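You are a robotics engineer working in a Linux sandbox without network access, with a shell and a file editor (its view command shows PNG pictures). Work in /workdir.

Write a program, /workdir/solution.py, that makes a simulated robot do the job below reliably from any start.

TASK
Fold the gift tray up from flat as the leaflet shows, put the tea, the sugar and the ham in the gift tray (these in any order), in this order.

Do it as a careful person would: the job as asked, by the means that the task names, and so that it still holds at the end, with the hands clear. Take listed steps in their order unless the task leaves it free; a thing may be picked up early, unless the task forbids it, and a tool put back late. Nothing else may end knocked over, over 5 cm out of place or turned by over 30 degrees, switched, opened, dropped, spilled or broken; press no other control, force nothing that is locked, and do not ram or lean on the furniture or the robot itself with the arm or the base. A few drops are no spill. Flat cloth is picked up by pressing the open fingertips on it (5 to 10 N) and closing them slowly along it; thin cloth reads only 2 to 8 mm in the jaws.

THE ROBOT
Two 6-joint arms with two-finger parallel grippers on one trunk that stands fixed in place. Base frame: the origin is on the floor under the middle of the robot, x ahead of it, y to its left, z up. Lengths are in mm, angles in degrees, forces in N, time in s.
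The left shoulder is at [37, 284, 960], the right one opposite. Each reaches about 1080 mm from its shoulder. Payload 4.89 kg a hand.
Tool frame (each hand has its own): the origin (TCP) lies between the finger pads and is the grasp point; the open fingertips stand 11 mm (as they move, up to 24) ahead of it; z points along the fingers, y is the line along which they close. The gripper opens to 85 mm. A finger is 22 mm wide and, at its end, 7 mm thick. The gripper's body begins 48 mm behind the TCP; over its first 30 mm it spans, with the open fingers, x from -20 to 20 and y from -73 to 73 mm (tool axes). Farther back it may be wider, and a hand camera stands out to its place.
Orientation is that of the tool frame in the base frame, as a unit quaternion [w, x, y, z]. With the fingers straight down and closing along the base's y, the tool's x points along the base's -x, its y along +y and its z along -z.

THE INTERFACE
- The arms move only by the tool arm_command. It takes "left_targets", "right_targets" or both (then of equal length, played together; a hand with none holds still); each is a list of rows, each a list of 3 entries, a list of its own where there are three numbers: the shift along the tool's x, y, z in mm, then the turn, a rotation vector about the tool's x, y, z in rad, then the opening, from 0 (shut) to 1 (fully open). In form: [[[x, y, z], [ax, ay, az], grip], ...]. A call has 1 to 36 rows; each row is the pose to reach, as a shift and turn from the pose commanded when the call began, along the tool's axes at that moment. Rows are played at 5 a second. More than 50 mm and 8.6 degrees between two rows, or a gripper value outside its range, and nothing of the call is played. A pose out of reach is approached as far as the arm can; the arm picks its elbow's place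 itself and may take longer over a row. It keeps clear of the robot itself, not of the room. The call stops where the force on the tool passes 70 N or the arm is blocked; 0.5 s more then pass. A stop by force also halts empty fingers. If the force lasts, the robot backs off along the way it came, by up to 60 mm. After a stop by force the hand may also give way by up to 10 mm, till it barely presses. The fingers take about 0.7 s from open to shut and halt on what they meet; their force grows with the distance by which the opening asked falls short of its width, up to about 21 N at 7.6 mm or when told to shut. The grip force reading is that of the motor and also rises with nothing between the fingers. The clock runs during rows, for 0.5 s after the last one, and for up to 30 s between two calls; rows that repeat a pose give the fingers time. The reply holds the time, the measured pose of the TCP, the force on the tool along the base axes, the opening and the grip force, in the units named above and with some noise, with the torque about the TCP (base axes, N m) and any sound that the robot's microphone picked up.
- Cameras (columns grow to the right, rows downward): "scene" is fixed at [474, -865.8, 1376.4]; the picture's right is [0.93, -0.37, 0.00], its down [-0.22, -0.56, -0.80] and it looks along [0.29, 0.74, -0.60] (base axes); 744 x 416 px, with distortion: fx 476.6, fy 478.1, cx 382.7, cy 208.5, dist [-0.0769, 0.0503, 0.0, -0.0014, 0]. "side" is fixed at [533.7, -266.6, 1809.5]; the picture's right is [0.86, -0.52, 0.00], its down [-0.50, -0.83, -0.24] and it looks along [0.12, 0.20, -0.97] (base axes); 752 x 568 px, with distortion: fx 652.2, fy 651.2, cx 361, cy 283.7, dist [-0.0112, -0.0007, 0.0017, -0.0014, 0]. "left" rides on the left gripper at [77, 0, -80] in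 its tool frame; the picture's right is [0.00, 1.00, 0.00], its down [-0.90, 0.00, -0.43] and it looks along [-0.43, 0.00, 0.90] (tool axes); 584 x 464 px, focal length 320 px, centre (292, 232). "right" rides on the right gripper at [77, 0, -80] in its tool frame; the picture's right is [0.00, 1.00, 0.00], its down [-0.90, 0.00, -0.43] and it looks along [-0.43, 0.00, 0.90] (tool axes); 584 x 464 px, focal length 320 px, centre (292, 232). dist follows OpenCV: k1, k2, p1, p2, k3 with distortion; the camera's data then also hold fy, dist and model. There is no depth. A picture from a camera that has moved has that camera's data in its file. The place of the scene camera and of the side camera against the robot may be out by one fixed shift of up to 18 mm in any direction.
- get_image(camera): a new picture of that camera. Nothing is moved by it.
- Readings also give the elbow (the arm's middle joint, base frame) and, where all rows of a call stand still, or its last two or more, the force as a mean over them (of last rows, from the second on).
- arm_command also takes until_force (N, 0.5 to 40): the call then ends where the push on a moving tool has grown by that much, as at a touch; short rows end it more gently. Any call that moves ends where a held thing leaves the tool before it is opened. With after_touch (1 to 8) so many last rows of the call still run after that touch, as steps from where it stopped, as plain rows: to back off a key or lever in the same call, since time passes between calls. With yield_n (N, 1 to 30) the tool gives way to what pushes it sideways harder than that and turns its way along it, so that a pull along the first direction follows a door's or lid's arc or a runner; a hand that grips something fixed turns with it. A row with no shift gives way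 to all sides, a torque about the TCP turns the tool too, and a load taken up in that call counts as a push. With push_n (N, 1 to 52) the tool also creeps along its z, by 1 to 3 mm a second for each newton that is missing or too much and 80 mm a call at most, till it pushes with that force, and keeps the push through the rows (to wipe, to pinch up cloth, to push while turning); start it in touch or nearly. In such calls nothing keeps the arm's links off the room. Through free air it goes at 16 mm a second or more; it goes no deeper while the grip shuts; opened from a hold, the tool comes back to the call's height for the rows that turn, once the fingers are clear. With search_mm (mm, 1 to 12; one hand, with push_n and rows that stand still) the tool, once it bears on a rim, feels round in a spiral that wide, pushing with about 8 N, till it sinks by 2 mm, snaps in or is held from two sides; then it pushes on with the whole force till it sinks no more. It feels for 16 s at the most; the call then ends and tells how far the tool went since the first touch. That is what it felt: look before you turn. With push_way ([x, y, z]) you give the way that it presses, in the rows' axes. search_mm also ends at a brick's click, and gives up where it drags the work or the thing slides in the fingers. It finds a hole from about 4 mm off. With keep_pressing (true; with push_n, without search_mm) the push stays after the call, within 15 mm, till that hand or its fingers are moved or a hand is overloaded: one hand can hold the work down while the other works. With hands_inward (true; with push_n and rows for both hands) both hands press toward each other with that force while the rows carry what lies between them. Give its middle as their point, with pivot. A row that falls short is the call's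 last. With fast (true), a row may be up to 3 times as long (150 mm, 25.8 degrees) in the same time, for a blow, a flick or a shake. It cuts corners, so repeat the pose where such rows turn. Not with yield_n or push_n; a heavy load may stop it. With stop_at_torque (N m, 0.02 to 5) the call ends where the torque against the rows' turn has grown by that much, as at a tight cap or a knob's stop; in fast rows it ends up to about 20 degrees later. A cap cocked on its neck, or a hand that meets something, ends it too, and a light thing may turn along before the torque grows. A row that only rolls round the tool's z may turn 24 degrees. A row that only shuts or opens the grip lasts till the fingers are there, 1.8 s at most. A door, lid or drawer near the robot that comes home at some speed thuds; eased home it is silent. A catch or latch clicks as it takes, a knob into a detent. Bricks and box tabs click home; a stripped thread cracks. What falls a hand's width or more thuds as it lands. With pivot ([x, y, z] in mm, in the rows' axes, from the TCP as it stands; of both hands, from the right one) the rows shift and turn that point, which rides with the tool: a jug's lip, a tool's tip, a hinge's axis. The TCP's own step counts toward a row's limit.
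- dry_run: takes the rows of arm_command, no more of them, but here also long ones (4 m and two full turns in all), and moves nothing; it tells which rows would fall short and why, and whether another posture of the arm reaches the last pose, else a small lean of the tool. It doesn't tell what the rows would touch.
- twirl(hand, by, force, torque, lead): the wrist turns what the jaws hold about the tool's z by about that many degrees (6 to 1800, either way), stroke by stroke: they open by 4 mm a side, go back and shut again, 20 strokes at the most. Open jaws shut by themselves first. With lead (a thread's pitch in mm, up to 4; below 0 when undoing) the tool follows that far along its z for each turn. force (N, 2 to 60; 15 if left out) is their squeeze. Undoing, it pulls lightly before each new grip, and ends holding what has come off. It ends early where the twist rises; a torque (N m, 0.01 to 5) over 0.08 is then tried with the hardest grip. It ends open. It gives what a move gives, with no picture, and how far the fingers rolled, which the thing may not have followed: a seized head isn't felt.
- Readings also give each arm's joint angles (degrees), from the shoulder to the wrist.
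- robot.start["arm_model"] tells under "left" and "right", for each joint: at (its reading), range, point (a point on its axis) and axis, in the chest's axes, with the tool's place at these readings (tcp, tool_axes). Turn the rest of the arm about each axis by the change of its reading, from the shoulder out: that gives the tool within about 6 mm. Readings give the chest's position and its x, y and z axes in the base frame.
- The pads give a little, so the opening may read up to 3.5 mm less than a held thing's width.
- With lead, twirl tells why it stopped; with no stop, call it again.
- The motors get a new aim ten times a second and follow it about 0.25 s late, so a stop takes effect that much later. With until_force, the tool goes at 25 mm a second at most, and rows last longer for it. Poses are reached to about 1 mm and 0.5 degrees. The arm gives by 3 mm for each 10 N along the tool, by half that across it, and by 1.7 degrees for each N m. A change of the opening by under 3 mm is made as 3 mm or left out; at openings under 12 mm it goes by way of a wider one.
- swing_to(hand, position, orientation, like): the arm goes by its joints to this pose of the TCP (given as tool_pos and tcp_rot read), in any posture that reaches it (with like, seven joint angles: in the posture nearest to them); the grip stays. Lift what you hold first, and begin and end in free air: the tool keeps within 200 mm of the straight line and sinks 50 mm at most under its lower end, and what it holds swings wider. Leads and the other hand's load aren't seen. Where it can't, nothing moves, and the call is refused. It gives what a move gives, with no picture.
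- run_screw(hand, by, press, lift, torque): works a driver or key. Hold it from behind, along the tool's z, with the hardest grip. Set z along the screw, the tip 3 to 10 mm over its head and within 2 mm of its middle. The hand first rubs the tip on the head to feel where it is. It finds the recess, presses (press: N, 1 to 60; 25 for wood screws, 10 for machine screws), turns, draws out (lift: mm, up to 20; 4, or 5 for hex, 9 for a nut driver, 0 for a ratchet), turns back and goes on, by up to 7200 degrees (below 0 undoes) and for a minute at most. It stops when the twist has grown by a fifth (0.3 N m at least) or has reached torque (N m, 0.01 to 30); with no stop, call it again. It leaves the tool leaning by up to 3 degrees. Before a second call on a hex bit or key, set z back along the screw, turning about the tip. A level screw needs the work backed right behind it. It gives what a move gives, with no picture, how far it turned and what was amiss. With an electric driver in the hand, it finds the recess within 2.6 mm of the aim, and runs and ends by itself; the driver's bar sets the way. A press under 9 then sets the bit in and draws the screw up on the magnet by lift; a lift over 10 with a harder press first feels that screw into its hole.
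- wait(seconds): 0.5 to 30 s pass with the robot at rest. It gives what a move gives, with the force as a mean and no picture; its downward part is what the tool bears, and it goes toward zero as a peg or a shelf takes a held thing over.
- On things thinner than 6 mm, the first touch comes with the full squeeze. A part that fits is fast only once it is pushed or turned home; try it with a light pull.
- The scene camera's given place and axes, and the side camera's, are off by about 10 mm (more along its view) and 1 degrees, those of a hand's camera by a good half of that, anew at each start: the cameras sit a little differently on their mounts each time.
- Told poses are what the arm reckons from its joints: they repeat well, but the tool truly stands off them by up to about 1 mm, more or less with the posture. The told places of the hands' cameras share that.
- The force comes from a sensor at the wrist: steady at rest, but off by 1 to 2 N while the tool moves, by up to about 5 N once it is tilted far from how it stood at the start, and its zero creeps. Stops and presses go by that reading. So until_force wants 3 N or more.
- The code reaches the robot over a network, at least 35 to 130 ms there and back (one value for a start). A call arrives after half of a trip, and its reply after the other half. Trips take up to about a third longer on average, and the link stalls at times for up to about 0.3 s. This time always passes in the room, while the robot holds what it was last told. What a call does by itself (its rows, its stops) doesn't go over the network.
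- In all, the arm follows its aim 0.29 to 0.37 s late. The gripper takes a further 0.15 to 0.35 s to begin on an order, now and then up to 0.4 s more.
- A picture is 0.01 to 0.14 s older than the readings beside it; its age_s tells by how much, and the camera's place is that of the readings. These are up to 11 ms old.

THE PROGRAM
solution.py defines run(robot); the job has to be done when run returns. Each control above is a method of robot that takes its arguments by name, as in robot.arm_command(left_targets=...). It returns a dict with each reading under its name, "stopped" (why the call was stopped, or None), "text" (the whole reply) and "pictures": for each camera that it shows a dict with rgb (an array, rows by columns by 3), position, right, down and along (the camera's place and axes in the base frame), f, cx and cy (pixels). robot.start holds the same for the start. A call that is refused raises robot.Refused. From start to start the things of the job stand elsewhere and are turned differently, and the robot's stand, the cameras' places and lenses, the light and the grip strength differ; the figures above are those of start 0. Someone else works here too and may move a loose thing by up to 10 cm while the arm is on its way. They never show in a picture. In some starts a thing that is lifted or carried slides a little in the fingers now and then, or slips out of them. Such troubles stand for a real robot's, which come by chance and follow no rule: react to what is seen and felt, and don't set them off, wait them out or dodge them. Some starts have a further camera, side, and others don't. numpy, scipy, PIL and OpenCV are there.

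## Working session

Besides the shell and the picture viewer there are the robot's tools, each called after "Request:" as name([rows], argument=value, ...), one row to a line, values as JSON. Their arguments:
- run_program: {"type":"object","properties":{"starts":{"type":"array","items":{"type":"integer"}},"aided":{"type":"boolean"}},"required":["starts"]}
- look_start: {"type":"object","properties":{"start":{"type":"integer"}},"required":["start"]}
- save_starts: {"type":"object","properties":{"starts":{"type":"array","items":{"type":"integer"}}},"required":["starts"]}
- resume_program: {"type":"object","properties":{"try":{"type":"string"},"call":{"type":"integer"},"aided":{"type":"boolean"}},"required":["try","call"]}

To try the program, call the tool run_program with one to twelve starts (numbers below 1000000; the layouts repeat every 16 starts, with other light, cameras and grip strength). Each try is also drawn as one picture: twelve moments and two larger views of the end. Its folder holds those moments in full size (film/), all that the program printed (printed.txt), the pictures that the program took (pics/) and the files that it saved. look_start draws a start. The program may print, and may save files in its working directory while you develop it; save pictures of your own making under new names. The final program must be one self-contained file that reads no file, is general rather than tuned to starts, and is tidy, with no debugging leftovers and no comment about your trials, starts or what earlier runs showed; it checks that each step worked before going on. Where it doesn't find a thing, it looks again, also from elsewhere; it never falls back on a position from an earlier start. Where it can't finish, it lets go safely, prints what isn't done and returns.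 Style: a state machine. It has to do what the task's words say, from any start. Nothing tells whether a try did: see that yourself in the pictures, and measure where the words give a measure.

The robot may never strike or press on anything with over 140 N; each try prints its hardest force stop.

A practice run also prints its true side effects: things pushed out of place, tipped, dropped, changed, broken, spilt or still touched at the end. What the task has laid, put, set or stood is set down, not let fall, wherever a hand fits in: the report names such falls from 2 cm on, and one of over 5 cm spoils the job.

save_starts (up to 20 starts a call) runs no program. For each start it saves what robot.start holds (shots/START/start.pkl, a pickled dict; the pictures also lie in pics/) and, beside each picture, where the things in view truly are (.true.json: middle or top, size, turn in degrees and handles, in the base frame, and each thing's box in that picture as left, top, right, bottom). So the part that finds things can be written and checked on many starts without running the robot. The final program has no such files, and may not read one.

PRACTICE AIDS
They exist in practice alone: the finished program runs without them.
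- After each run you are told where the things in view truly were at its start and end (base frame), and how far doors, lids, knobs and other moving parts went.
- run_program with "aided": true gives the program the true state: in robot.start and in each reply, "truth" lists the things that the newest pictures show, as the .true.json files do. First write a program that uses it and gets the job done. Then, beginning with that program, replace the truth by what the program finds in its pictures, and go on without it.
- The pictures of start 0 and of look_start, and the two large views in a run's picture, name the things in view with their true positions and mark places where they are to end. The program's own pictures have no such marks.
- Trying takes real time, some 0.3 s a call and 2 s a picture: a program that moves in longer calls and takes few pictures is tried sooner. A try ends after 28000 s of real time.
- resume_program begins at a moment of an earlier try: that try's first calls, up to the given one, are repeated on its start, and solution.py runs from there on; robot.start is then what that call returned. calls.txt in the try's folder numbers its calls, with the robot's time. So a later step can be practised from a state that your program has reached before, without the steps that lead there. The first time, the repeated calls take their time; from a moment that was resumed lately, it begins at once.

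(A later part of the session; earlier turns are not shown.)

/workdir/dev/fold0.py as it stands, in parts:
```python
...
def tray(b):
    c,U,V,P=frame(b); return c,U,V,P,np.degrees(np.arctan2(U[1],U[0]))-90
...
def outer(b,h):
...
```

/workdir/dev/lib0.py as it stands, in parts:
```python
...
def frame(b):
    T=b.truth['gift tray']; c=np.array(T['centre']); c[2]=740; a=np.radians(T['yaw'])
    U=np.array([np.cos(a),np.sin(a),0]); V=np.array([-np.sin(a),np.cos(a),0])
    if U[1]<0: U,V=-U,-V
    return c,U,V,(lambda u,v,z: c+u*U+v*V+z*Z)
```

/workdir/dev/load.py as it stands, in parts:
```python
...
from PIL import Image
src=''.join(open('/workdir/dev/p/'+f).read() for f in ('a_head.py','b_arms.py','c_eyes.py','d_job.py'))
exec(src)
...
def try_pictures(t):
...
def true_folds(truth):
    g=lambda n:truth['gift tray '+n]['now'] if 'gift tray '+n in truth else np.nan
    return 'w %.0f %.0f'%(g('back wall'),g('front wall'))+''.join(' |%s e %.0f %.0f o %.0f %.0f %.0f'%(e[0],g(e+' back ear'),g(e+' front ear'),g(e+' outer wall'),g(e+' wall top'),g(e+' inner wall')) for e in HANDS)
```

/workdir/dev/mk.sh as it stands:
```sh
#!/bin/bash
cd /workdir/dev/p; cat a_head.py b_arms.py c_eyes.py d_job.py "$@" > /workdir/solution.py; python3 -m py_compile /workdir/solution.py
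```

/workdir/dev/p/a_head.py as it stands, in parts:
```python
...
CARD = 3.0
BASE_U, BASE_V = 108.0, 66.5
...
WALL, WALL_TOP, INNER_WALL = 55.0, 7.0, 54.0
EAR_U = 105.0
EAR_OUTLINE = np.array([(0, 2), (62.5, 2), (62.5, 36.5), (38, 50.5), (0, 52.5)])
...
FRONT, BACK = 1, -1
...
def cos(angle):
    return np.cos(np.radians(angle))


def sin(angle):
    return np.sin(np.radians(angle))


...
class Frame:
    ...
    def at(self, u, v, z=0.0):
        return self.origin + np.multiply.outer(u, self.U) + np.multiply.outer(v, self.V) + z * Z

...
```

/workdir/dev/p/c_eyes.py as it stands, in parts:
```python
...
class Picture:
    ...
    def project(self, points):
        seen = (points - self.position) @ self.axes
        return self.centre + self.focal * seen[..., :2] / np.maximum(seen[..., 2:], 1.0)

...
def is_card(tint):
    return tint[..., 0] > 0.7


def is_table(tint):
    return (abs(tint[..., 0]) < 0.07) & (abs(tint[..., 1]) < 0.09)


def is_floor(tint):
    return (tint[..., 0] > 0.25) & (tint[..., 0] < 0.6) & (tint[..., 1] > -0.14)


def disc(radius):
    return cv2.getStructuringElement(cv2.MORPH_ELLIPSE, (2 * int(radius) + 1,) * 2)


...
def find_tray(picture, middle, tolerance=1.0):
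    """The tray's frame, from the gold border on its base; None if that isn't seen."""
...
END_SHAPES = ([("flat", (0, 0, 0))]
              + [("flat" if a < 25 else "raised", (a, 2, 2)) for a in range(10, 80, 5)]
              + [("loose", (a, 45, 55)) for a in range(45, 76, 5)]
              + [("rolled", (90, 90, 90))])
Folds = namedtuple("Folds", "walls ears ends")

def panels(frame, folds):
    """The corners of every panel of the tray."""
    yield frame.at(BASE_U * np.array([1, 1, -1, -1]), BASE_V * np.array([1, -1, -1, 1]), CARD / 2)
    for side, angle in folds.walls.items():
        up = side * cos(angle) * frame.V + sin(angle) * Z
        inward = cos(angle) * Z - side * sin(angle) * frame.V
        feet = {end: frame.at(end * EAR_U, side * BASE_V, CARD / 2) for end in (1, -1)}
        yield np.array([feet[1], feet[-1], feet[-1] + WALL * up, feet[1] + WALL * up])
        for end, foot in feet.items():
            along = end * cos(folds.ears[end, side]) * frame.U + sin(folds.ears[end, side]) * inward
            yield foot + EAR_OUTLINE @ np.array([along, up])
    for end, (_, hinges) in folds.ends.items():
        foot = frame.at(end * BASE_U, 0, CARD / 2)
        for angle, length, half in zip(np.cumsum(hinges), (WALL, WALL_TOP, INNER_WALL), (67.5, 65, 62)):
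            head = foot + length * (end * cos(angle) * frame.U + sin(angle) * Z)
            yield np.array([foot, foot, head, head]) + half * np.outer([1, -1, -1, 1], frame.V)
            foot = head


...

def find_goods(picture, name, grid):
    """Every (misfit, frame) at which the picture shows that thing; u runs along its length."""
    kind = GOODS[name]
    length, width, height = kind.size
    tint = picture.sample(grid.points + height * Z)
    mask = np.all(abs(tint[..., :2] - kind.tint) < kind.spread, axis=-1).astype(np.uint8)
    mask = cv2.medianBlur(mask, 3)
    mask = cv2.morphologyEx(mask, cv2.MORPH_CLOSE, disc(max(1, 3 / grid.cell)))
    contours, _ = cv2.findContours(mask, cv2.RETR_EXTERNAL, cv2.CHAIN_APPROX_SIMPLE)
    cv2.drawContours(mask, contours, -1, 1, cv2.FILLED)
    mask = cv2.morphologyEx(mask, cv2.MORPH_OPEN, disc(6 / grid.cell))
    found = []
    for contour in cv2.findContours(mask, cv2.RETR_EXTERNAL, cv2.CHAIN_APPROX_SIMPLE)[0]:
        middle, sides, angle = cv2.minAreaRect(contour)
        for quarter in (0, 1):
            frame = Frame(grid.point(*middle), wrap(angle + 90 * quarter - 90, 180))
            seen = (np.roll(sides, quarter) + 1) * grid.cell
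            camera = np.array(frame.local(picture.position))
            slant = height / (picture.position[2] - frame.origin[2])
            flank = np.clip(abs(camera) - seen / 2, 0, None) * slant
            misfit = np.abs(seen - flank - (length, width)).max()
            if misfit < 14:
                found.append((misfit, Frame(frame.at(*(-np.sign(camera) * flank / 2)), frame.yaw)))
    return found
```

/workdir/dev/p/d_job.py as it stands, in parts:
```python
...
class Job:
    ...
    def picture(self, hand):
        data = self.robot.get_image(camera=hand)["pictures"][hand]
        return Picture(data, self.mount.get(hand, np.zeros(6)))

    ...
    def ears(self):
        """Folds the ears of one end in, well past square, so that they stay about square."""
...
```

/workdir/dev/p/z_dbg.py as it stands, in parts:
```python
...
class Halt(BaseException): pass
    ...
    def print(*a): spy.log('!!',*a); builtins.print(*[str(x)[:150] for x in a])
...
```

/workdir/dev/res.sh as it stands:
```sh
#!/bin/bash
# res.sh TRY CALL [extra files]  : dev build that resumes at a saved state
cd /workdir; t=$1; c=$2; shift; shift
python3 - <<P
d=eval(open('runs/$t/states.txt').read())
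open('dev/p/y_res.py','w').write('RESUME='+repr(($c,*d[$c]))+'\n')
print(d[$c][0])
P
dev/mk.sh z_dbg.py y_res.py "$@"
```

View /workdir/v/m.png

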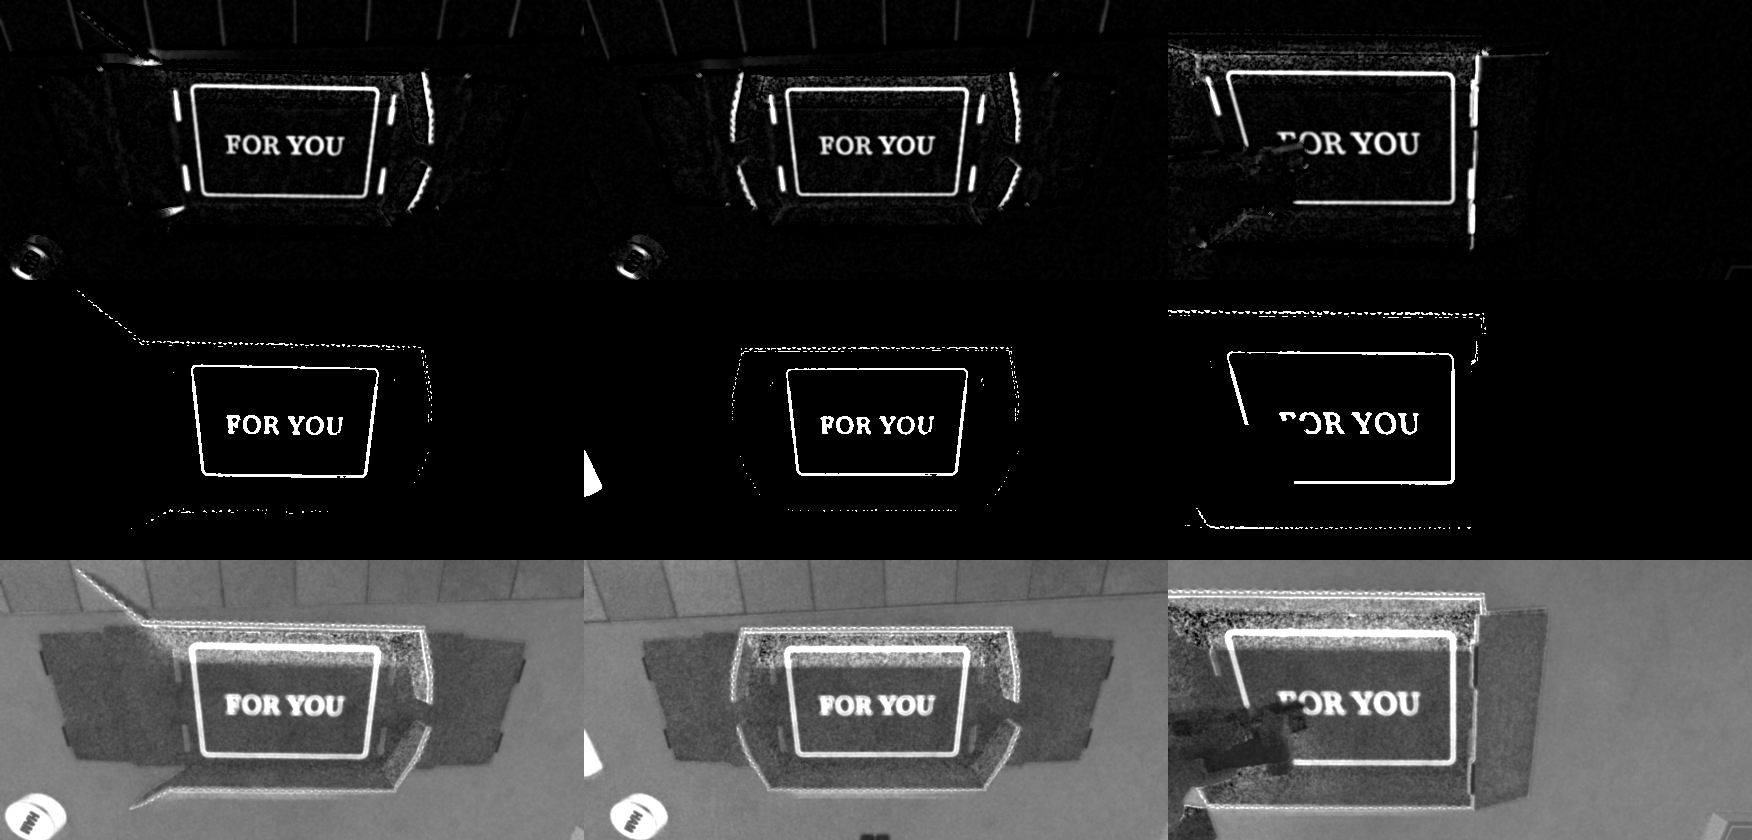

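```bash
cd /workdir/dev/p; python3 - <<'E'
s=open('c_eyes.py').read()
a=s.index("def panels(frame, folds):"); b=s.index("def find_goods(")
s=s[:a]+'''def wall_axes(frame, side, angle):
    """The directions up a long wall and square to it, toward the tray's inside."""
    return side * cos(angle) * frame.V + sin(angle) * Z, cos(angle) * Z - side * sin(angle) * frame.V


def ear_corners(frame, folds, end, side):
    up, inward = wall_axes(frame, side, folds.walls[side])
    along = end * cos(folds.ears[end, side]) * frame.U + sin(folds.ears[end, side]) * inward
    return frame.at(end * EAR_U, side * BASE_V, CARD / 2) + EAR_OUTLINE @ np.array([along, up])


def panels(frame, folds):
    """The corners of every panel of the tray."""
    yield frame.at(BASE_U * np.array([1, 1, -1, -1]), BASE_V * np.array([1, -1, -1, 1]), CARD / 2)
    for side, angle in folds.walls.items():
        feet = frame.at(np.array([EAR_U, -EAR_U]), side * BASE_V, CARD / 2)
        yield np.vstack([feet, feet[::-1] + WALL * wall_axes(frame, side, angle)[0]])
    for end, side in folds.ears:
        yield ear_corners(frame, folds, end, side)
    for end, (_, hinges) in folds.ends.items():
        foot = frame.at(end * BASE_U, 0, CARD / 2)
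        for angle, length, half in zip(np.cumsum(hinges), (WALL, WALL_TOP, INNER_WALL), (67.5, 65, 62)):
            head = foot + length * (end * cos(angle) * frame.U + sin(angle) * Z)
            yield np.array([foot, foot, head, head]) + half * np.outer([1, -1, -1, 1], frame.V)
            foot = head


def measure_folds(picture, frame):
    """The hinge angles that fit the picture best: the red outline, and the ears' pale cut edges."""
    card = is_card(picture.tint).astype(np.float32) - (is_table(picture.tint) | is_floor(picture.tint))
    pale = cv2.morphologyEx(picture.tint[..., 0], cv2.MORPH_BLACKHAT, disc(5))
    pale = cv2.GaussianBlur(np.clip(pale - 0.15, 0, 0.4), (0, 0), 1.5)
    folds = Folds({FRONT: 45, BACK: 45}, {(end, side): 0 for end in (1, -1) for side in (FRONT, BACK)},
                  {end: END_SHAPES[0] for end in (1, -1)})

    def outline_fit(_):
        outline = np.zeros(card.shape, np.uint8)
        for corners in panels(frame, folds):
            cv2.fillConvexPoly(outline, np.round(8 * picture.project(corners)).astype(np.int32), 1, shift=3)
        return float(np.sum(card, where=outline.astype(bool)))

    def ear_fit(key):
        tip, bend, root = ear_corners(frame, folds, *key)[2:]
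        edge = picture.project(np.vstack([np.linspace(tip, bend, 8), np.linspace(bend, root, 12)[:8]]))
        return outline_fit(key) + 1000 * cv2.remap(pale, *edge.T[..., None].astype(np.float32), cv2.INTER_LINEAR).mean()

    for _ in range(2):
        for part, choices, fit in ((folds.walls, range(0, 101, 2), outline_fit), (folds.ends, END_SHAPES, outline_fit),
                                   (folds.ears, range(-60, 121, 4), ear_fit)):
            for key in part:
                scores = []
                for part[key] in choices:
                    scores.append(fit(key))
                part[key] = choices[int(np.argmax(scores))]
    return folds


'''+s[b:]
open('c_eyes.py','w').write(s)
E
cat > /workdir/dev/tf.py <<'E'
import sys,time; sys.path.insert(0,'/workdir/dev')
from load import *
import re
for t in sys.argv[1:]:
    P,h=try_pictures(t)
    log=open(f'/workdir/runs/{t}/log.txt').read().splitlines()
    ns=set()
    for k,l in enumerate(log):
        if l.startswith('== inspect'):
            j=k
            while ' picture ' not in log[j]: j-=1
            ns.add(int(log[j].split()[0]))
    for n,cam,p,truth,f in P:
        if n not in ns: continue
        mid=p.position+np.array([60,0,0]); mid[2]=h
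        fr=find_tray(p,mid)
        if fr is None: print(n,'none'); continue
        t0=time.time(); F=measure_folds(p,fr)
        print(n,list(F.walls.values()),list(F.ears.values()),[(v[0],v[1][0]) for v in F.ends.values()],'   ',true_folds(truth) if truth else '','%.1fs'%(time.time()-t0))
E
python3 /workdir/dev/tf.py 025_start7
```

```text
42 [2, 0] [0, 0, 0, 0] [('flat', 0), ('flat', 0)]     w -0 -0 |l e 0 -0 o 0 -0 -0 |r e -0 -0 o 0 -0 -0 0.4s
54 [2, 0] [0, 0, 0, 0] [('flat', 0), ('flat', 0)]     w 0 0 |l e 0 0 o 0 -0 -0 |r e 0 0 o 0 0 0 0.4s
67 [2, 0] [0, 0, 0, 0] [('flat', 0), ('flat', 0)]     w 0 0 |l e 0 0 o -0 0 0 |r e 0 0 o -0 0 0 0.4s
88 [94, 0] [-32, 0, -36, 0] [('flat', 0), ('flat', 0)]     w 0 92 |l e 0 -32 o 0 0 0 |r e 0 -32 o 0 0 0 0.4s
97 [2, 92] [0, -32, 0, -32] [('flat', 0), ('flat', 0)]     w 0 90 |l e 0 -32 o 0 0 0 |r e 0 -32 o 0 0 0 0.4s
118 [92, 92] [-36, -32, -36, -32] [('flat', 0), ('flat', 0)]     w 93 90 |l e -35 -32 o 0 0 0 |r e -35 -32 o 0 0 0 0.4s
137 [90, 90] [68, 64, -36, -32] [('flat', 0), ('flat', 0)]     w 87 88 |l e -35 -32 o 0 0 0 |r e 68 64 o 0 0 0 0.4s
153 [88, 90] [68, 64, -36, -32] [('flat', 0), ('flat', 0)]     w 86 88 |l e -35 -32 o 0 0 0 |r e 70 64 o 0 0 0 0.4s
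171 [90, 88] [68, 64, 64, 64] [('flat', 0), ('flat', 0)]     w 88 86 |l e 67 67 o 0 0 0 |r e 70 64 o 0 0 0 0.4s
185 [88, 88] [68, 64, 64, 64] [('flat', 0), ('flat', 0)]     w 86 86 |l e 67 67 o 0 0 0 |r e 71 64 o 0 0 0 0.4s
199 [88, 88] [72, 64, 64, 64] [('flat', 0), ('flat', 0)]     w 86 86 |l e 67 67 o 0 0 0 |r e 72 64 o 0 0 0 0.4s
207 [88, 92] [72, 64, 64, 64] [('flat', 0), ('flat', 0)]     w 86 90 |l e 67 67 o 0 0 0 |r e 71 64 o 0 0 0 0.4s
224 [82, 78] [76, 72, 64, 64] [('raised', 45), ('flat', 0)]     w 80 76 |l e 67 67 o 0 0 0 |r e 77 73 o 45 1 1 0.4s
233 [82, 92] [72, 84, 64, 64] [('raised', 40), ('flat', 0)]     w 80 90 |l e 66 67 o 0 -0 -0 |r e 74 86 o 39 1 1 0.4s
250 [78, 78] [68, 72, 72, 72] [('raised', 40), ('raised', 45)]     w 76 77 |l e 74 74 o 45 1 1 |r e 72 71 o 39 1 1 0.4s
258 [78, 90] [68, 84, 68, 84] [('raised', 35), ('raised', 40)]     w 76 89 |l e 71 85 o 40 1 1 |r e 71 84 o 37 1 1 0.4s
281 [86, 88] [80, 80, 72, 76] [('loose', 45), ('raised', 30)]     w 83 86 |l e 74 79 o 30 1 1 |r e 81 84 o 48 32 69 0.4s
301 [90, 88] [72, 76, 64, 68] [('loose', 50), ('flat', 15)]     w 87 87 |l e 68 68 o 13 1 1 |r e 75 75 o 21 90 8 0.4s
310 [88, 88] [72, 68, 64, 68] [('loose', 45), ('flat', 10)]     w 87 87 |l e 67 67 o 13 1 1 |r e 72 71 o 15 90 7 0.4s
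324 [88, 86] [72, 64, 64, 64] [('loose', 50), ('flat', 15)]     w 87 84 |l e 66 67 o 13 1 1 |r e 73 64 o 18 90 7 0.4s
332 [88, 88] [72, 60, 64, 64] [('loose', 45), ('flat', 15)]     w 86 86 |l e 66 66 o 14 1 1 |r e 72 63 o 12 90 7 0.4s
```

```bash
cd /workdir; dev/res.sh 025_start7 118
```

```text
ears
```

Request:
resume_program(try="025_start7", call=118, aided=true)

```text
start 7: the program crashed; ended at 288 s after 20 calls; force stops 0; side effects: none; picture: runs/026_start7/film.png
truly, at the start (base frame, mm): gift tray middle [773.0, 26.0, 741.0], turned -101.0 degrees; tea middle [889.0, 367.0, 750.0], turned 179.0 degrees; gift tray inside top [777.0, 25.0, 743.0], turned -101.0 degrees; sugar middle [723.0, -334.0, 750.0], turned 2.0 degrees; ham middle [810.0, -284.0, 751.0], turned -43.0 degrees; gift tray left front ear middle [707.0, 175.0, 741.0], turned to 0.0 degrees (shut 90.0, open 0.0); gift tray right front ear middle [656.0, -89.0, 741.0], turned to 0.0 degrees (shut 90.0, open 0.0); gift tray front wall middle [680.0, 44.0, 741.0], turned to 0.0 degrees (shut 90.0, open 0.0); gift tray left inner wall middle [810.0, 220.0, 741.0], turned to 0.0 degrees (shut 90.0, open 0.0); gift tray left wall top middle [804.0, 190.0, 741.0], turned to 0.0 degrees (shut 90.0, open 0.0); gift tray left outer wall middle [798.0, 159.0, 741.0], turned to 0.0 degrees (shut 90.0, open 0.0); gift tray right inner wall middle [736.0, -168.0, 741.0], turned to 0.0 degrees (shut 90.0, open 0.0); gift tray right wall top middle [741.0, -138.0, 741.0], turned to 0.0 degrees (shut 90.0, open 0.0); gift tray right outer wall middle [747.0, -108.0, 741.0], turned to 0.0 degrees (shut 90.0, open 0.0); gift tray left back ear middle [889.0, 141.0, 741.0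], turned to 0.0 degrees (shut 90.0, open 0.0); gift tray right back ear middle [839.0, -124.0, 741.0], turned to 0.0 degrees (shut 90.0, open 0.0)
truly, at the end (base frame, mm): gift tray middle [695.0, -1.0, 741.0], turned 88.0 degrees; tea middle [889.0, 367.0, 750.0], turned 179.0 degrees; gift tray inside top [691.0, -1.0, 743.0], turned 88.0 degrees; sugar middle [723.0, -334.0, 750.0], turned 2.0 degrees; ham middle [810.0, -284.0, 751.0], turned -43.0 degrees; gift tray front wall middle [763.0, -4.0, 769.0], turned to 86.3 degrees (shut 90.0, open 0.0); gift tray back wall middle [626.0, 1.0, 769.0], turned to 85.9 degrees (shut 90.0, open 0.0); gift tray right front ear middle [738.0, 103.0, 770.0], turned to 86.9 degrees (shut 90.0, open 0.0); gift tray right back ear middle [660.0, 104.0, 770.0], turned to 91.4 degrees (shut 90.0, open 0.0); gift tray left inner wall middle [687.0, -198.0, 742.0], turned to 0.0 degrees (shut 90.0, open 0.0); gift tray left front ear middle [773.0, -135.0, 767.0], turned to -31.9 degrees (shut 90.0, open 0.0); gift tray left back ear middle [604.0, -127.0, 767.0], turned to -34.8 degrees (shut 90.0, open 0.0); gift tray right outer wall middle [700.0, 134.0, 742.0], turned to 0.0 degrees (shut 90.0, open 0.0); gift tray left outer wall middle [689.0, -137.0, 742.0], turned to 0.0 degrees (shut 90.0, open 0.0); gift tray left wall top middle [688.0, -168.0, 742.0], turned to 0.0 degrees (shut 90.0, open 0.0); gift tray right wall top middle [702.0, 165.0, 742.0], turned to 0.1 degrees (shut 90.0, open 0.0)
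truly, parts that move: gift tray left front ear turns from 90 (shut) to 0 (open) degrees: 0 at the start, -59.2 to 0 on the way, -31.9 at the end; gift tray right front ear turns from 90 (shut) to 0 (open) degrees: 0 at the start, -59.2 to 147.8 on the way, 86.9 at the end; gift tray front wall turns from 90 (shut) to 0 (open) degrees: 0 at the start, 0 to 154.9 on the way, 86.3 at the end; gift tray left inner wall turns from 90 (shut) to 0 (open) degrees: 0 at the start, 0 to 0 on the way, 0 at the end; gift tray left wall top turns from 90 (shut) to 0 (open) degrees: 0 at the start, 0 to 0 on the way, 0 at the end; gift tray left outer wall turns from 90 (shut) to 0 (open) degrees: 0 at the start, 0 to 0.2 on the way, 0 at the end; gift tray right inner wall turns from 90 (shut) to 0 (open) degrees: 0 at the start, 0 to 0 on the way, 0 at the end; gift tray right wall top turns from 90 (shut) to 0 (open) degrees: 0 at the start, 0 to 0.1 on the way, 0.1 at the end
Traceback (most recent call last):
  File "solution.py", line 1292, in run
    try: job.run(state)
         ~~~~~~~^^^^^^^
  File "solution.py", line 636, in run
    state = getattr(self, state)()
  File "solution.py", line 1259, in w
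    spy.log(f'== {name}: tray',job.tray.origin,round(job.tray.yaw,1),'edge',job.edge.origin[0].round(),job.edge.yaw.round(1),'u',job.bench_u,
                                                                                                       ^^^^^^^^^^^^^^^^^^
AttributeError: 'float' object has no attribute 'round'
```

```bash
cd /workdir; sed -i "s/job.edge.origin\[0\].round(),job.edge.yaw.round(1)/round(job.edge.origin[0]),round(job.edge.yaw,1)/" dev/p/z_dbg.py; cut -c1-200 runs/026_start7/log.txt | head -30; tail -3 runs/026_start7/calls.txt; python3 -c "print(eval(open('runs/026_start7/states.txt').read()).keys())"
```

```text
>> ears (after call 118)
    119 t231 r5 [700.3 -52.6 840.7] F[ 0.1  0.1 -0.6] w0.0  w 93 90 |l e -35 -32 o 0 0 0 |r e -35 -32 o 0 0 0 | 693 -1 741 88.0 
    120 t236 r21 [700.3 -52.3 767.2] F[-0.2  0.2  0.8] w0.0 until_force=4.0 stopped in row 20 (right hand): the force on the tool changed by as much as was asked; the w 93 90 |l e -35 -32 o 0 0 0 |r e
    121 t237 r4 [700.5 -52.6 766.2] F[-6.9 -2.2 24.3] w0.0 push_n=25  w 93 90 |l e -35 -32 o 0 0 0 |r e -35 -32 o 0 0 0 | 693 -1 741 88.0 
    122 t241 l8 [721.8  83.5 940.2] F[-0.3 -0.2 -0.1] w0.0  w 93 90 |l e -35 -32 o 0 0 0 |r e -35 -32 o 0 0 0 | 693 -1 741 88.0 
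    123 picture left
    124 t243 l7 [581.8 120.4 785.2] F[ 0.  -0.2  0. ] w0.0  w 93 90 |l e -35 -32 o 0 0 0 |r e -35 -32 o 0 0 0 | 693 -1 741 88.0 
    125 t250 l29 [657.1  81.1 785.7] F[ 0.7  0.9 -0.7] w0.0  w 86 90 |l e -35 -32 o 0 0 0 |r e 156 -32 o -0 0 0 | 695 -1 741 88.0 
    126 t256  w 86 90 |l e -35 -32 o 0 0 0 |r e 155 -32 o -0 0 0 | 695 -1 741 88.0 
    127 t258 l7 [651.2 141.2 785.6] F[ 0.   0.  -0.4] w0.0  w 86 90 |l e -35 -32 o 0 0 0 |r e 91 -32 o -0 0 0 | 695 -1 741 88.0 
    128 t260 l5 [651.4 141.5 898.2] F[ 0.1  0.1 -0.4] w0.0  w 86 90 |l e -35 -32 o 0 0 0 |r e 91 -32 o -0 0 0 | 695 -1 741 88.0 
    129 t262 l8 [810.6 115.7 785.2] F[ 0.  -0.2 -0.5] w0.0  w 86 90 |l e -35 -32 o 0 0 0 |r e 91 -32 o -0 0 0 | 695 -1 741 88.0 
    130 t269 l29 [733.1  79.2 785.6] F[-0.1  1.1 -0.2] w0.0  w 86 88 |l e -35 -32 o 0 0 0 |r e 91 148 o -0 0 0 | 695 -1 741 88.0 
    131 t276  w 86 88 |l e -35 -32 o 0 0 0 |r e 91 148 o -0 0 0 | 695 -1 741 88.0 
    132 t279 l7 [741.7 138.9 785.2] F[ 0.2  0.  -0.2] w0.0  w 86 86 |l e -35 -32 o 0 0 0 |r e 91 87 o -0 0 0 | 695 -1 741 88.0 
>> inspect (after call 132)
    133 t281 r6 [700.5 -52.6 884.7] F[-0.4  0.  -1.2] w0.0  w 86 86 |l e -35 -32 o 0 0 0 |r e 91 87 o 0 0 0 | 695 -1 741 88.0 
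    134 t282 r1 [700.5 -52.4 897.9] F[-0.2 -0.1 -1.3] w0.0  w 86 86 |l e -35 -32 o 0 0 0 |r e 91 87 o 0 0 0 | 695 -1 741 88.0 
    135 t284 r8 [ 605.3 -340.2  952.3] F[0.1 0.  0.3] w0.0  w 86 86 |l e -35 -32 o 0 0 0 |r e 91 87 o 0 0 0 | 695 -1 741 88.0 
    136 t286 l5 [742.2 138.4 898.2] F[-0.2  0.  -0.4] w0.0  w 86 86 |l e -35 -32 o 0 0 0 |r e 91 87 o 0 0 0 | 695 -1 741 88.0 
    137 t288 l5 [711.1  -1.  989.1] F[ 0.  -0.3 -0.4] w0.0  w 86 86 |l e -35 -32 o 0 0 0 |r e 91 87 o 0 0 0 | 695 -1 741 88.0 
    138 picture left
Traceback (most recent call last):
  File "solution.py", line 1292, in run
    try: job.run(state)
         ~~~~~~~^^^^^^^
  File "solution.py", line 636, in run
    state = getattr(self, state)()
  File "solution.py", line 1259, in w
    spy.log(f'== {name}: tray',job.tray.origin,round(job.tray.yaw,1),'edge',job.edge.origin[0].round(),job.edge.yaw.round(1),'u',job.bench_u,
136 285.7 s arm_command
137 287.5 s arm_command
138 287.5 s get_image
dict_keys([118, 132])
```

```bash
cd /workdir; dev/res.sh 026_start7 132
```

```text
inspect
```

Request:
resume_program(try="026_start7", call=132, aided=true)

```text
start 7: the program ran to its end; ended at 803 s after 250 calls; force stops 0; side effects: none; picture: runs/027_start7/film.png
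truly, at the start (base frame, mm): gift tray middle [773.0, 26.0, 741.0], turned -101.0 degrees; tea middle [889.0, 367.0, 750.0], turned 179.0 degrees; gift tray inside top [777.0, 25.0, 743.0], turned -101.0 degrees; sugar middle [723.0, -334.0, 750.0], turned 2.0 degrees; ham middle [810.0, -284.0, 751.0], turned -43.0 degrees; gift tray left front ear middle [707.0, 175.0, 741.0], turned to 0.0 degrees (shut 90.0, open 0.0); gift tray right front ear middle [656.0, -89.0, 741.0], turned to 0.0 degrees (shut 90.0, open 0.0); gift tray front wall middle [680.0, 44.0, 741.0], turned to 0.0 degrees (shut 90.0, open 0.0); gift tray left inner wall middle [810.0, 220.0, 741.0], turned to 0.0 degrees (shut 90.0, open 0.0); gift tray left wall top middle [804.0, 190.0, 741.0], turned to 0.0 degrees (shut 90.0, open 0.0); gift tray left outer wall middle [798.0, 159.0, 741.0], turned to 0.0 degrees (shut 90.0, open 0.0); gift tray right inner wall middle [736.0, -168.0, 741.0], turned to 0.0 degrees (shut 90.0, open 0.0); gift tray right wall top middle [741.0, -138.0, 741.0], turned to 0.0 degrees (shut 90.0, open 0.0); gift tray right outer wall middle [747.0, -108.0, 741.0], turned to 0.0 degrees (shut 90.0, open 0.0); gift tray left back ear middle [889.0, 141.0, 741.0], turned to 0.0 degrees (shut 90.0, open 0.0); gift tray right back ear middle [839.0, -124.0, 741.0], turned to 0.0 degrees (shut 90.0, open 0.0)
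truly, at the end (base frame, mm): gift tray middle [740.0, 2.0, 741.0], turned 90.0 degrees; tea middle [731.0, 47.0, 753.0], turned 179.0 degrees; gift tray inside top [736.0, 2.0, 743.0], turned 90.0 degrees; sugar middle [723.0, -334.0, 750.0], turned 2.0 degrees; ham middle [705.0, -43.0, 754.0], turned -43.0 degrees; gift tray left wall top middle [740.0, -103.0, 796.0], turned to 92.3 degrees (shut 90.0, open 0.0); gift tray left back ear middle [703.0, -103.0, 768.0], turned to 89.6 degrees (shut 90.0, open 0.0); gift tray right wall top middle [740.0, 107.0, 796.0], turned to 94.8 degrees (shut 90.0, open 0.0); gift tray right back ear middle [703.0, 107.0, 768.0], turned to 89.6 degrees (shut 90.0, open 0.0); gift tray left outer wall middle [740.0, -107.0, 769.0], turned to 89.5 degrees (shut 90.0, open 0.0); gift tray right outer wall middle [740.0, 111.0, 769.0], turned to 89.5 degrees (shut 90.0, open 0.0); gift tray left inner wall middle [740.0, -99.0, 769.0], turned to 86.9 degrees (shut 90.0, open 0.0); gift tray right inner wall middle [740.0, 103.0, 769.0], turned to 84.4 degrees (shut 90.0, open 0.0); gift tray left front ear middle [777.0, -103.0, 768.0], turned to 89.6 degrees (shut 90.0, open 0.0); gift tray right front ear middle [777.0, 107.0, 768.0], turned to 89.6 degrees (shut 90.0, open 0.0); gift tray back wall middle [674.0, 2.0, 769.0], turned to 89.9 degrees (shut 90.0, open 0.0)
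truly, parts that move: gift tray left front ear turns from 90 (shut) to 0 (open) degrees: 0 at the start, -32 to 153.7 on the way, 89.6 at the end; gift tray right front ear turns from 90 (shut) to 0 (open) degrees: 0 at the start, -32 to 147.8 on the way, 89.6 at the end; gift tray front wall turns from 90 (shut) to 0 (open) degrees: 0 at the start, 0 to 89.9 on the way, 89.5 at the end; gift tray left inner wall turns from 90 (shut) to 0 (open) degrees: 0 at the start, 0 to 108.6 on the way, 86.9 at the end; gift tray left wall top turns from 90 (shut) to 0 (open) degrees: 0 at the start, 0 to 92.8 on the way, 92.3 at the end; gift tray left outer wall turns from 90 (shut) to 0 (open) degrees: 0 at the start, 0 to 90.5 on the way, 89.5 at the end; gift tray right inner wall turns from 90 (shut) to 0 (open) degrees: 0 at the start, 0 to 108.3 on the way, 84.4 at the end; gift tray right wall top turns from 90 (shut) to 0 (open) degrees: 0 at the start, 0 to 95 on the way, 94.8 at the end
Giving up at the step 'pack'.
Not done: the ham isn't in the gift tray.
Not done: the sugar isn't in the gift tray.
```

```bash
cd /workdir; grep -vE "^    " runs/027_start7/log.txt | cut -c1-230; grep -A19 ">> roll" runs/027_start7/log.txt | cut -c1-200 | sed 's/stopped in row.*the c\?//'
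```

```text
>> inspect (after call 132)
== inspect: tray [694.6   0.  739.5] -2.0 edge 605 -0.3 u 0 w [88, 88] e [92, 88, -36, -32] [('flat', 0), ('flat', 0)]   -> ears 
>> ears (after call 138)
>> inspect (after call 153)
== inspect: tray [695.4  -0.8 739.5] -2.3 edge 605 -0.3 u 0 w [90, 88] e [92, 88, 88, 88] [('flat', 0), ('flat', 0)]   -> carry 
>> carry (after call 159)
>> inspect (after call 164)
== inspect: tray [691.8   0.2 739.5] 34.8 edge 605 -0.3 u 0 w [90, 92] e [92, 88, 88, 88] [('flat', 0), ('flat', 0)]   -> outer_wall 
>> outer_wall (after call 167)
>> inspect (after call 178)
== inspect: tray [691.4   1.3 739.5] 35.0 edge 605 -0.3 u 0 w [90, 92] e [92, 84, 88, 88] [('raised', 45), ('flat', 0)]   -> carry 
>> carry (after call 185)
>> inspect (after call 190)
== inspect: tray [690.2   0.  739.5] -35.3 edge 605 -0.3 u 0 w [92, 92] e [92, 84, 88, 88] [('raised', 45), ('flat', 0)]   -> outer_wall 
>> outer_wall (after call 194)
>> inspect (after call 205)
== inspect: tray [690.2   1.6 739.5] -35.0 edge 605 -0.3 u 0 w [92, 92] e [92, 84, 88, 88] [('raised', 45), ('raised', 45)]   -> carry 
>> carry (after call 211)
>> inspect (after call 216)
== inspect: tray [741.2  -2.4 739.5] -0.4 edge 605 -0.3 u 0 w [92, 92] e [92, 84, 88, 88] [('raised', 45), ('raised', 45)]   -> roll 
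>> roll (after call 220)
>> inspect (after call 237)
== inspect: tray [741.2  -1.8 739.5] -0.2 edge 605 -0.3 u 0 w [100, 92] e [76, 80, 88, 88] [('rolled', 90), ('raised', 45)]   -> roll 
>> roll (after call 243)
>> inspect (after call 261)
== inspect: tray [740.7   1.3 739.5] -0.4 edge 605 -0.3 u 0 w [98, 92] e [76, 120, 76, 80] [('rolled', 90), ('rolled', 90)] {'tea': ([888.0, 370.0], -90), 'ham': ([811.0, -285.0], -72), 'sugar': ([724.0, -334.0], -90)}  -> pack 
>> pack (after call 267)
>> inspect (after call 283)
== inspect: tray [740.    6.4 739.5] 0.1 edge 605 -0.3 u 0 w [98, 92] e [76, 120, 76, 76] [('rolled', 90), ('rolled', 90)] {'tea': ([735.0, 52.0], 89), 'ham': ([811.0, -285.0], -72), 'sugar': ([724.0, -334.0], -90)}  -> pack 
>> pack (after call 286)
>> inspect (after call 302)
== inspect: tray [740.    3.3 739.5] 0.3 edge 605 -0.3 u 0 w [90, 92] e [80, 80, 80, 76] [('rolled', 90), ('rolled', 90)] {'tea': ([735.0, 49.0], -90), 'ham': ([706.0, -40.0], 0), 'sugar': ([724.0, -334.0], -90)}  -> pack 
>> pack (after call 306)
>> inspect (after call 310)
== inspect: tray [739.7   3.4 739.5] 0.3 edge 605 -0.3 u 0 w [100, 92] e [76, 80, 116, 120] [('rolled', 90), ('rolled', 90)] {'tea': ([734.0, 50.0], -90), 'ham': ([707.0, -43.0], -45), 'sugar': ([724.0, -334.0], -90)}  -> pack 
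>> pack (after call 314)
>> inspect (after call 318)
== inspect: tray [739.9   3.7 739.5] 0.3 edge 605 -0.3 u 0 w [100, 92] e [76, 120, 72, 76] [('rolled', 90), ('rolled', 90)] {'tea': ([734.0, 50.0], -90), 'ham': ([708.0, -43.0], 0), 'sugar': ([724.0, -334.0], -90)}  -> pack 
>> pack (after call 321)
>> inspect (after call 324)
== inspect: tray [739.8   3.5 739.5] 0.2 edge 605 -0.3 u 0 w [92, 92] e [80, 80, 76, 76] [('rolled', 90), ('rolled', 90)] {'tea': ([734.0, 50.0], -90), 'ham': ([707.0, -43.0], 0), 'sugar': ([724.0, -334.0], -90)}  -> pack 
>> pack (after call 328)
>> inspect (after call 332)
== inspect: tray [740.2   3.5 739.5] 0.3 edge 605 -0.3 u 0 w [100, 92] e [76, 80, 72, 76] [('rolled', 90), ('rolled', 90)] {'tea': ([735.0, 50.0], -90), 'ham': ([707.0, -42.0], -45), 'sugar': ([724.0, -334.0], -90)}  -> pack 
>> pack (after call 336)
>> inspect (after call 339)
== inspect: tray [739.9   3.5 739.5] 0.3 edge 605 -0.3 u 0 w [98, 92] e [76, 80, 76, 76] [('rolled', 90), ('rolled', 90)] {'tea': ([734.0, 50.0], -90), 'ham': ([707.0, -42.0], 0), 'sugar': ([724.0, -334.0], -90)}  -> pack 
>> pack (after call 343)
>> inspect (after call 347)
== inspect: tray [739.8   3.7 739.5] 0.3 edge 605 -0.3 u 0 w [100, 92] e [76, 80, 72, 76] [('rolled', 90), ('rolled', 90)] {'tea': ([734.0, 50.0], -90), 'ham': ([707.0, -42.0], 0), 'sugar': ([724.0, -334.0], -90)}  -> pack 
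>> pack (after call 350)
>> inspect (after call 353)
== inspect: tray [739.9   3.4 739.5] 0.3 edge 605 -0.3 u 0 w [100, 92] e [76, 80, 72, 76] [('rolled', 90), ('rolled', 90)] {'tea': ([734.0, 50.0], -90), 'ham': ([707.0, -42.0], 0), 'sugar': ([724.0, -334.0], -90)}  -> pack 
>> pack (after call 357)
>> inspect (after call 360)
== inspect: tray [739.9   3.4 739.5] 0.3 edge 605 -0.3 u 0 w [100, 92] e [76, 80, 72, 76] [('rolled', 90), ('rolled', 90)] {'tea': ([734.0, 49.0], -90), 'ham': ([707.0, -42.0], 0), 'sugar': ([724.0, -334.0], -90)}  -> pack 
>> pack (after call 363)
>> inspect (after call 367)
== inspect: tray [739.9   3.5 739.5] 0.3 edge 605 -0.3 u 0 w [100, 92] e [76, 80, 72, 76] [('rolled', 90), ('rolled', 90)] {'tea': ([734.0, 50.0], -90), 'ham': ([707.0, -42.0], 0), 'sugar': ([724.0, -334.0], -90)}  -> pack 
>> pack (after call 371)
>> inspect (after call 375)
== inspect: tray [740.    3.4 739.5] 0.2 edge 605 -0.3 u 0 w [100, 92] e [76, 80, 72, 76] [('rolled', 90), ('rolled', 90)] {'tea': ([734.0, 50.0], -90), 'ham': ([707.0, -42.0], -45), 'sugar': ([724.0, -334.0], -90)}  -> pack 
!! Giving up at the step 'pack'.
!! Not done: the ham isn't in the gift tray.
!! Not done: the sugar isn't in the gift tray.
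>> roll (after call 220)
    221 t496 r5 [749.5 -53.3 839.3] F[-0.4  0.  -0.4] w0.0  w 90 90 |l e 90 90 o 46 1 1 |r e 91 87 o 45 1 1 | 741 -3 741 90.0 
    222 t500 r21 [748.9 -53.4 767.1] F[-0.7  0.3  0.4] w0.0 until_force=4.0 w 90 90 |l e 90 90 o 46 1 1 |r e 
    223 t502 r4 [749.  -53.6 766.2] F[-8.7 -2.5 25.2] w0.0 push_n=25  w 90 90 |l e 90 90 o 46 1 1 |r e 91 87 o 45 1 1 | 741 -3 741 90.0 
    224 t504 l8 [768.5  82.  938.8] F[-0.3  0.1 -0.1] w0.0  w 90 90 |l e 90 90 o 46 1 1 |r e 91 87 o 45 1 1 | 741 -3 741 90.0 
    225 picture left
    226 t507 l7 [740.7 268.3 810.3] F[0.1 0.  0.2] w70.8  w 90 90 |l e 90 90 o 46 1 1 |r e 91 87 o 45 1 1 | 741 -3 741 90.0 
    227 t511 l18 [740.6 153.1 857.5] F[ 0.5  0.7 -0.4] w70.4  w 90 89 |l e 90 90 o 46 1 1 |r e 91 90 o 88 4 3 | 741 -3 741 90.0 
    228 t514 l14 [741.2  98.5 819.9] F[0.2 0.9 2.3] w71.2  w 90 89 |l e 90 90 o 46 1 1 |r e 91 90 o 90 68 12 | 741 -3 741 90.0 
    229 t522 l36 [741.1 103.6 783.9] F[ 0.5  2.4 -2.8] w9.6  w 90 89 |l e 90 90 o 46 1 1 |r e 90 90 o 90 72 108 | 741 -2 741 90.0 
    230 t524 l4 [741.2 103.4 783.9] F[-3.5  4.   9. ] w9.2  w 90 89 |l e 90 90 o 46 1 1 |r e 90 90 o 90 72 108 | 741 -2 741 90.0 
    231 t526 l2 [740.9 102.9 783.7] F[ 0.1 -0.4 -0.2] w25.6  w 90 89 |l e 90 90 o 46 1 1 |r e 90 90 o 90 76 103 | 741 -2 741 90.0 
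    232 t528 l4 [740.7 102.4 842.8] F[ 0.   0.  -0.1] w25.6  w 90 89 |l e 90 90 o 46 1 1 |r e 90 90 o 90 77 102 | 741 -2 741 90.0 
    233 t530 l1 [740.9  99.9 841.9] F[ 0.2  0.1 -0.2] w0.0  w 90 89 |l e 90 90 o 46 1 1 |r e 90 90 o 90 77 102 | 741 -2 741 90.0 
    234 t532 l10 [741.5  99.8 822. ] F[ 1.  -0.3  1.8] w0.0 until_force=4.0  heard: click, click w 90 89 |l e 
    235 t534 l6 [741.2  99.4 820.2] F[-4.5 -0.6 20.8] w0.0 push_n=22  w 90 89 |l e 90 90 o 46 1 1 |r e 90 90 o 90 95 86 | 741 -2 741 90.0 
    236 t535 l1 [741.2 101.2 830.7] F[-0.2  0.2 -0.2] w0.0  w 90 89 |l e 90 90 o 46 1 1 |r e 90 90 o 90 95 85 | 741 -2 741 90.0 
    237 t536 l1 [741.4  99.9 841.8] F[ 0.3 -0.3  0. ] w0.0  w 90 89 |l e 90 90 o 46 1 1 |r e 90 90 o 90 95 85 | 741 -2 741 90.0 
>> inspect (after call 237)
    238 t537 l3 [741.3 100.2 898.2] F[ 0.1 -0.3 -0.2] w0.0  w 90 89 |l e 90 90 o 46 1 1 |r e 90 90 o 90 95 85 | 741 -2 741 90.0 
--
>> roll (after call 243)
    244 t547 r10 [ 605.1 -341.6  952.8] F[-0.2  0.5  0. ] w0.0  w 90 89 |l e 90 90 o 46 1 1 |r e 90 90 o 90 95 85 | 741 -2 741 90.0 
    245 t550 l11 [750.2  49.2 840. ] F[ 0.4  0.2 -0.2] w0.0  w 90 89 |l e 90 90 o 46 1 1 |r e 90 90 o 90 95 85 | 741 -2 741 90.0 
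    246 t554 l21 [750.1  49.1 770.8] F[0.2 0.2 0.6] w0.0 until_force=4.0  w 90 89 |l e 90 90 o 46 1 1 |r e 90 
    247 t556 l4 [751.2  48.7 768.3] F[-1.6 -2.2 20.3] w0.0 push_n=25  w 90 89 |l e 90 90 o 46 1 1 |r e 90 90 o 90 95 85 | 741 -2 742 90.0 
    248 t558 r8 [767.3 -86.8 939.5] F[-0.4  0.  -0.2] w0.0  w 90 89 |l e 90 90 o 46 1 1 |r e 90 90 o 90 95 84 | 741 -2 742 90.0 
    249 picture right
    250 t560 r7 [ 739.6 -270.8  811.1] F[-0.3 -0.3  0.2] w70.8  w 90 89 |l e 90 90 o 46 1 1 |r e 90 90 o 90 95 84 | 741 -2 742 90.0 
    251 t565 r18 [ 740.3 -155.7  857.4] F[ 0.  -0.9 -0.6] w70.4  w 90 89 |l e 90 90 o 88 4 3 |r e 90 90 o 90 95 84 | 741 -1 742 90.0 
    252 t568 r14 [ 740.7 -101.1  820.2] F[ 0.1 -0.7  2.1] w71.6  w 90 89 |l e 90 90 o 90 67 13 |r e 90 90 o 90 95 84 | 741 -1 741 90.0 
    253 t576 r36 [ 740.7 -105.7  785.4] F[ 1.1 -2.3 -0.8] w9.2  w 90 89 |l e 90 90 o 90 72 109 |r e 90 90 o 90 95 84 | 741 -1 742 90.0 
    254 t578 r4 [ 740.7 -105.2  784.6] F[-3.2 -3.5  7.3] w9.2  w 90 89 |l e 90 90 o 90 72 108 |r e 90 90 o 90 95 84 | 741 0 741 90.0 
    255 t580 r2 [ 741.  -105.   784.3] F[-0.2  0.3 -0.3] w25.2  w 90 89 |l e 90 90 o 90 76 103 |r e 90 90 o 90 95 84 | 741 0 742 90.0 
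    256 t581 r4 [ 740.5 -105.1  843.3] F[-0.5  0.1 -0.6] w25.2  w 90 89 |l e 90 90 o 90 77 102 |r e 90 90 o 90 95 84 | 741 0 742 90.0 
    257 t583 r1 [ 740.8 -102.6  842.4] F[-0.6 -0.4 -0.5] w0.0  w 90 89 |l e 90 90 o 90 77 102 |r e 90 90 o 90 95 84 | 741 0 742 90.0 
    258 t586 r10 [ 740.6 -102.7  823. ] F[-0.4 -0.2  0.1] w0.0 until_force=4.0 heard: click, click w 90 89 |l
    259 t587 r6 [ 740.9 -101.5  821.3] F[-3.7  0.3 21.8] w0.0 push_n=22  w 90 89 |l e 90 90 o 90 93 88 |r e 90 90 o 89 95 84 | 741 0 741 90.0 
    260 t588 r1 [ 740.2 -103.7  830.6] F[-0.1 -0.1 -0.7] w0.0  w 90 89 |l e 90 90 o 90 92 87 |r e 90 90 o 90 95 84 | 741 0 742 90.0 
    261 t589 r1 [ 740.9 -102.6  841.8] F[-0.4 -0.3 -0.7] w0.0  w 90 89 |l e 90 90 o 90 92 87 |r e 90 90 o 90 95 84 | 741 0 742 90.0 
>> inspect (after call 261)
```

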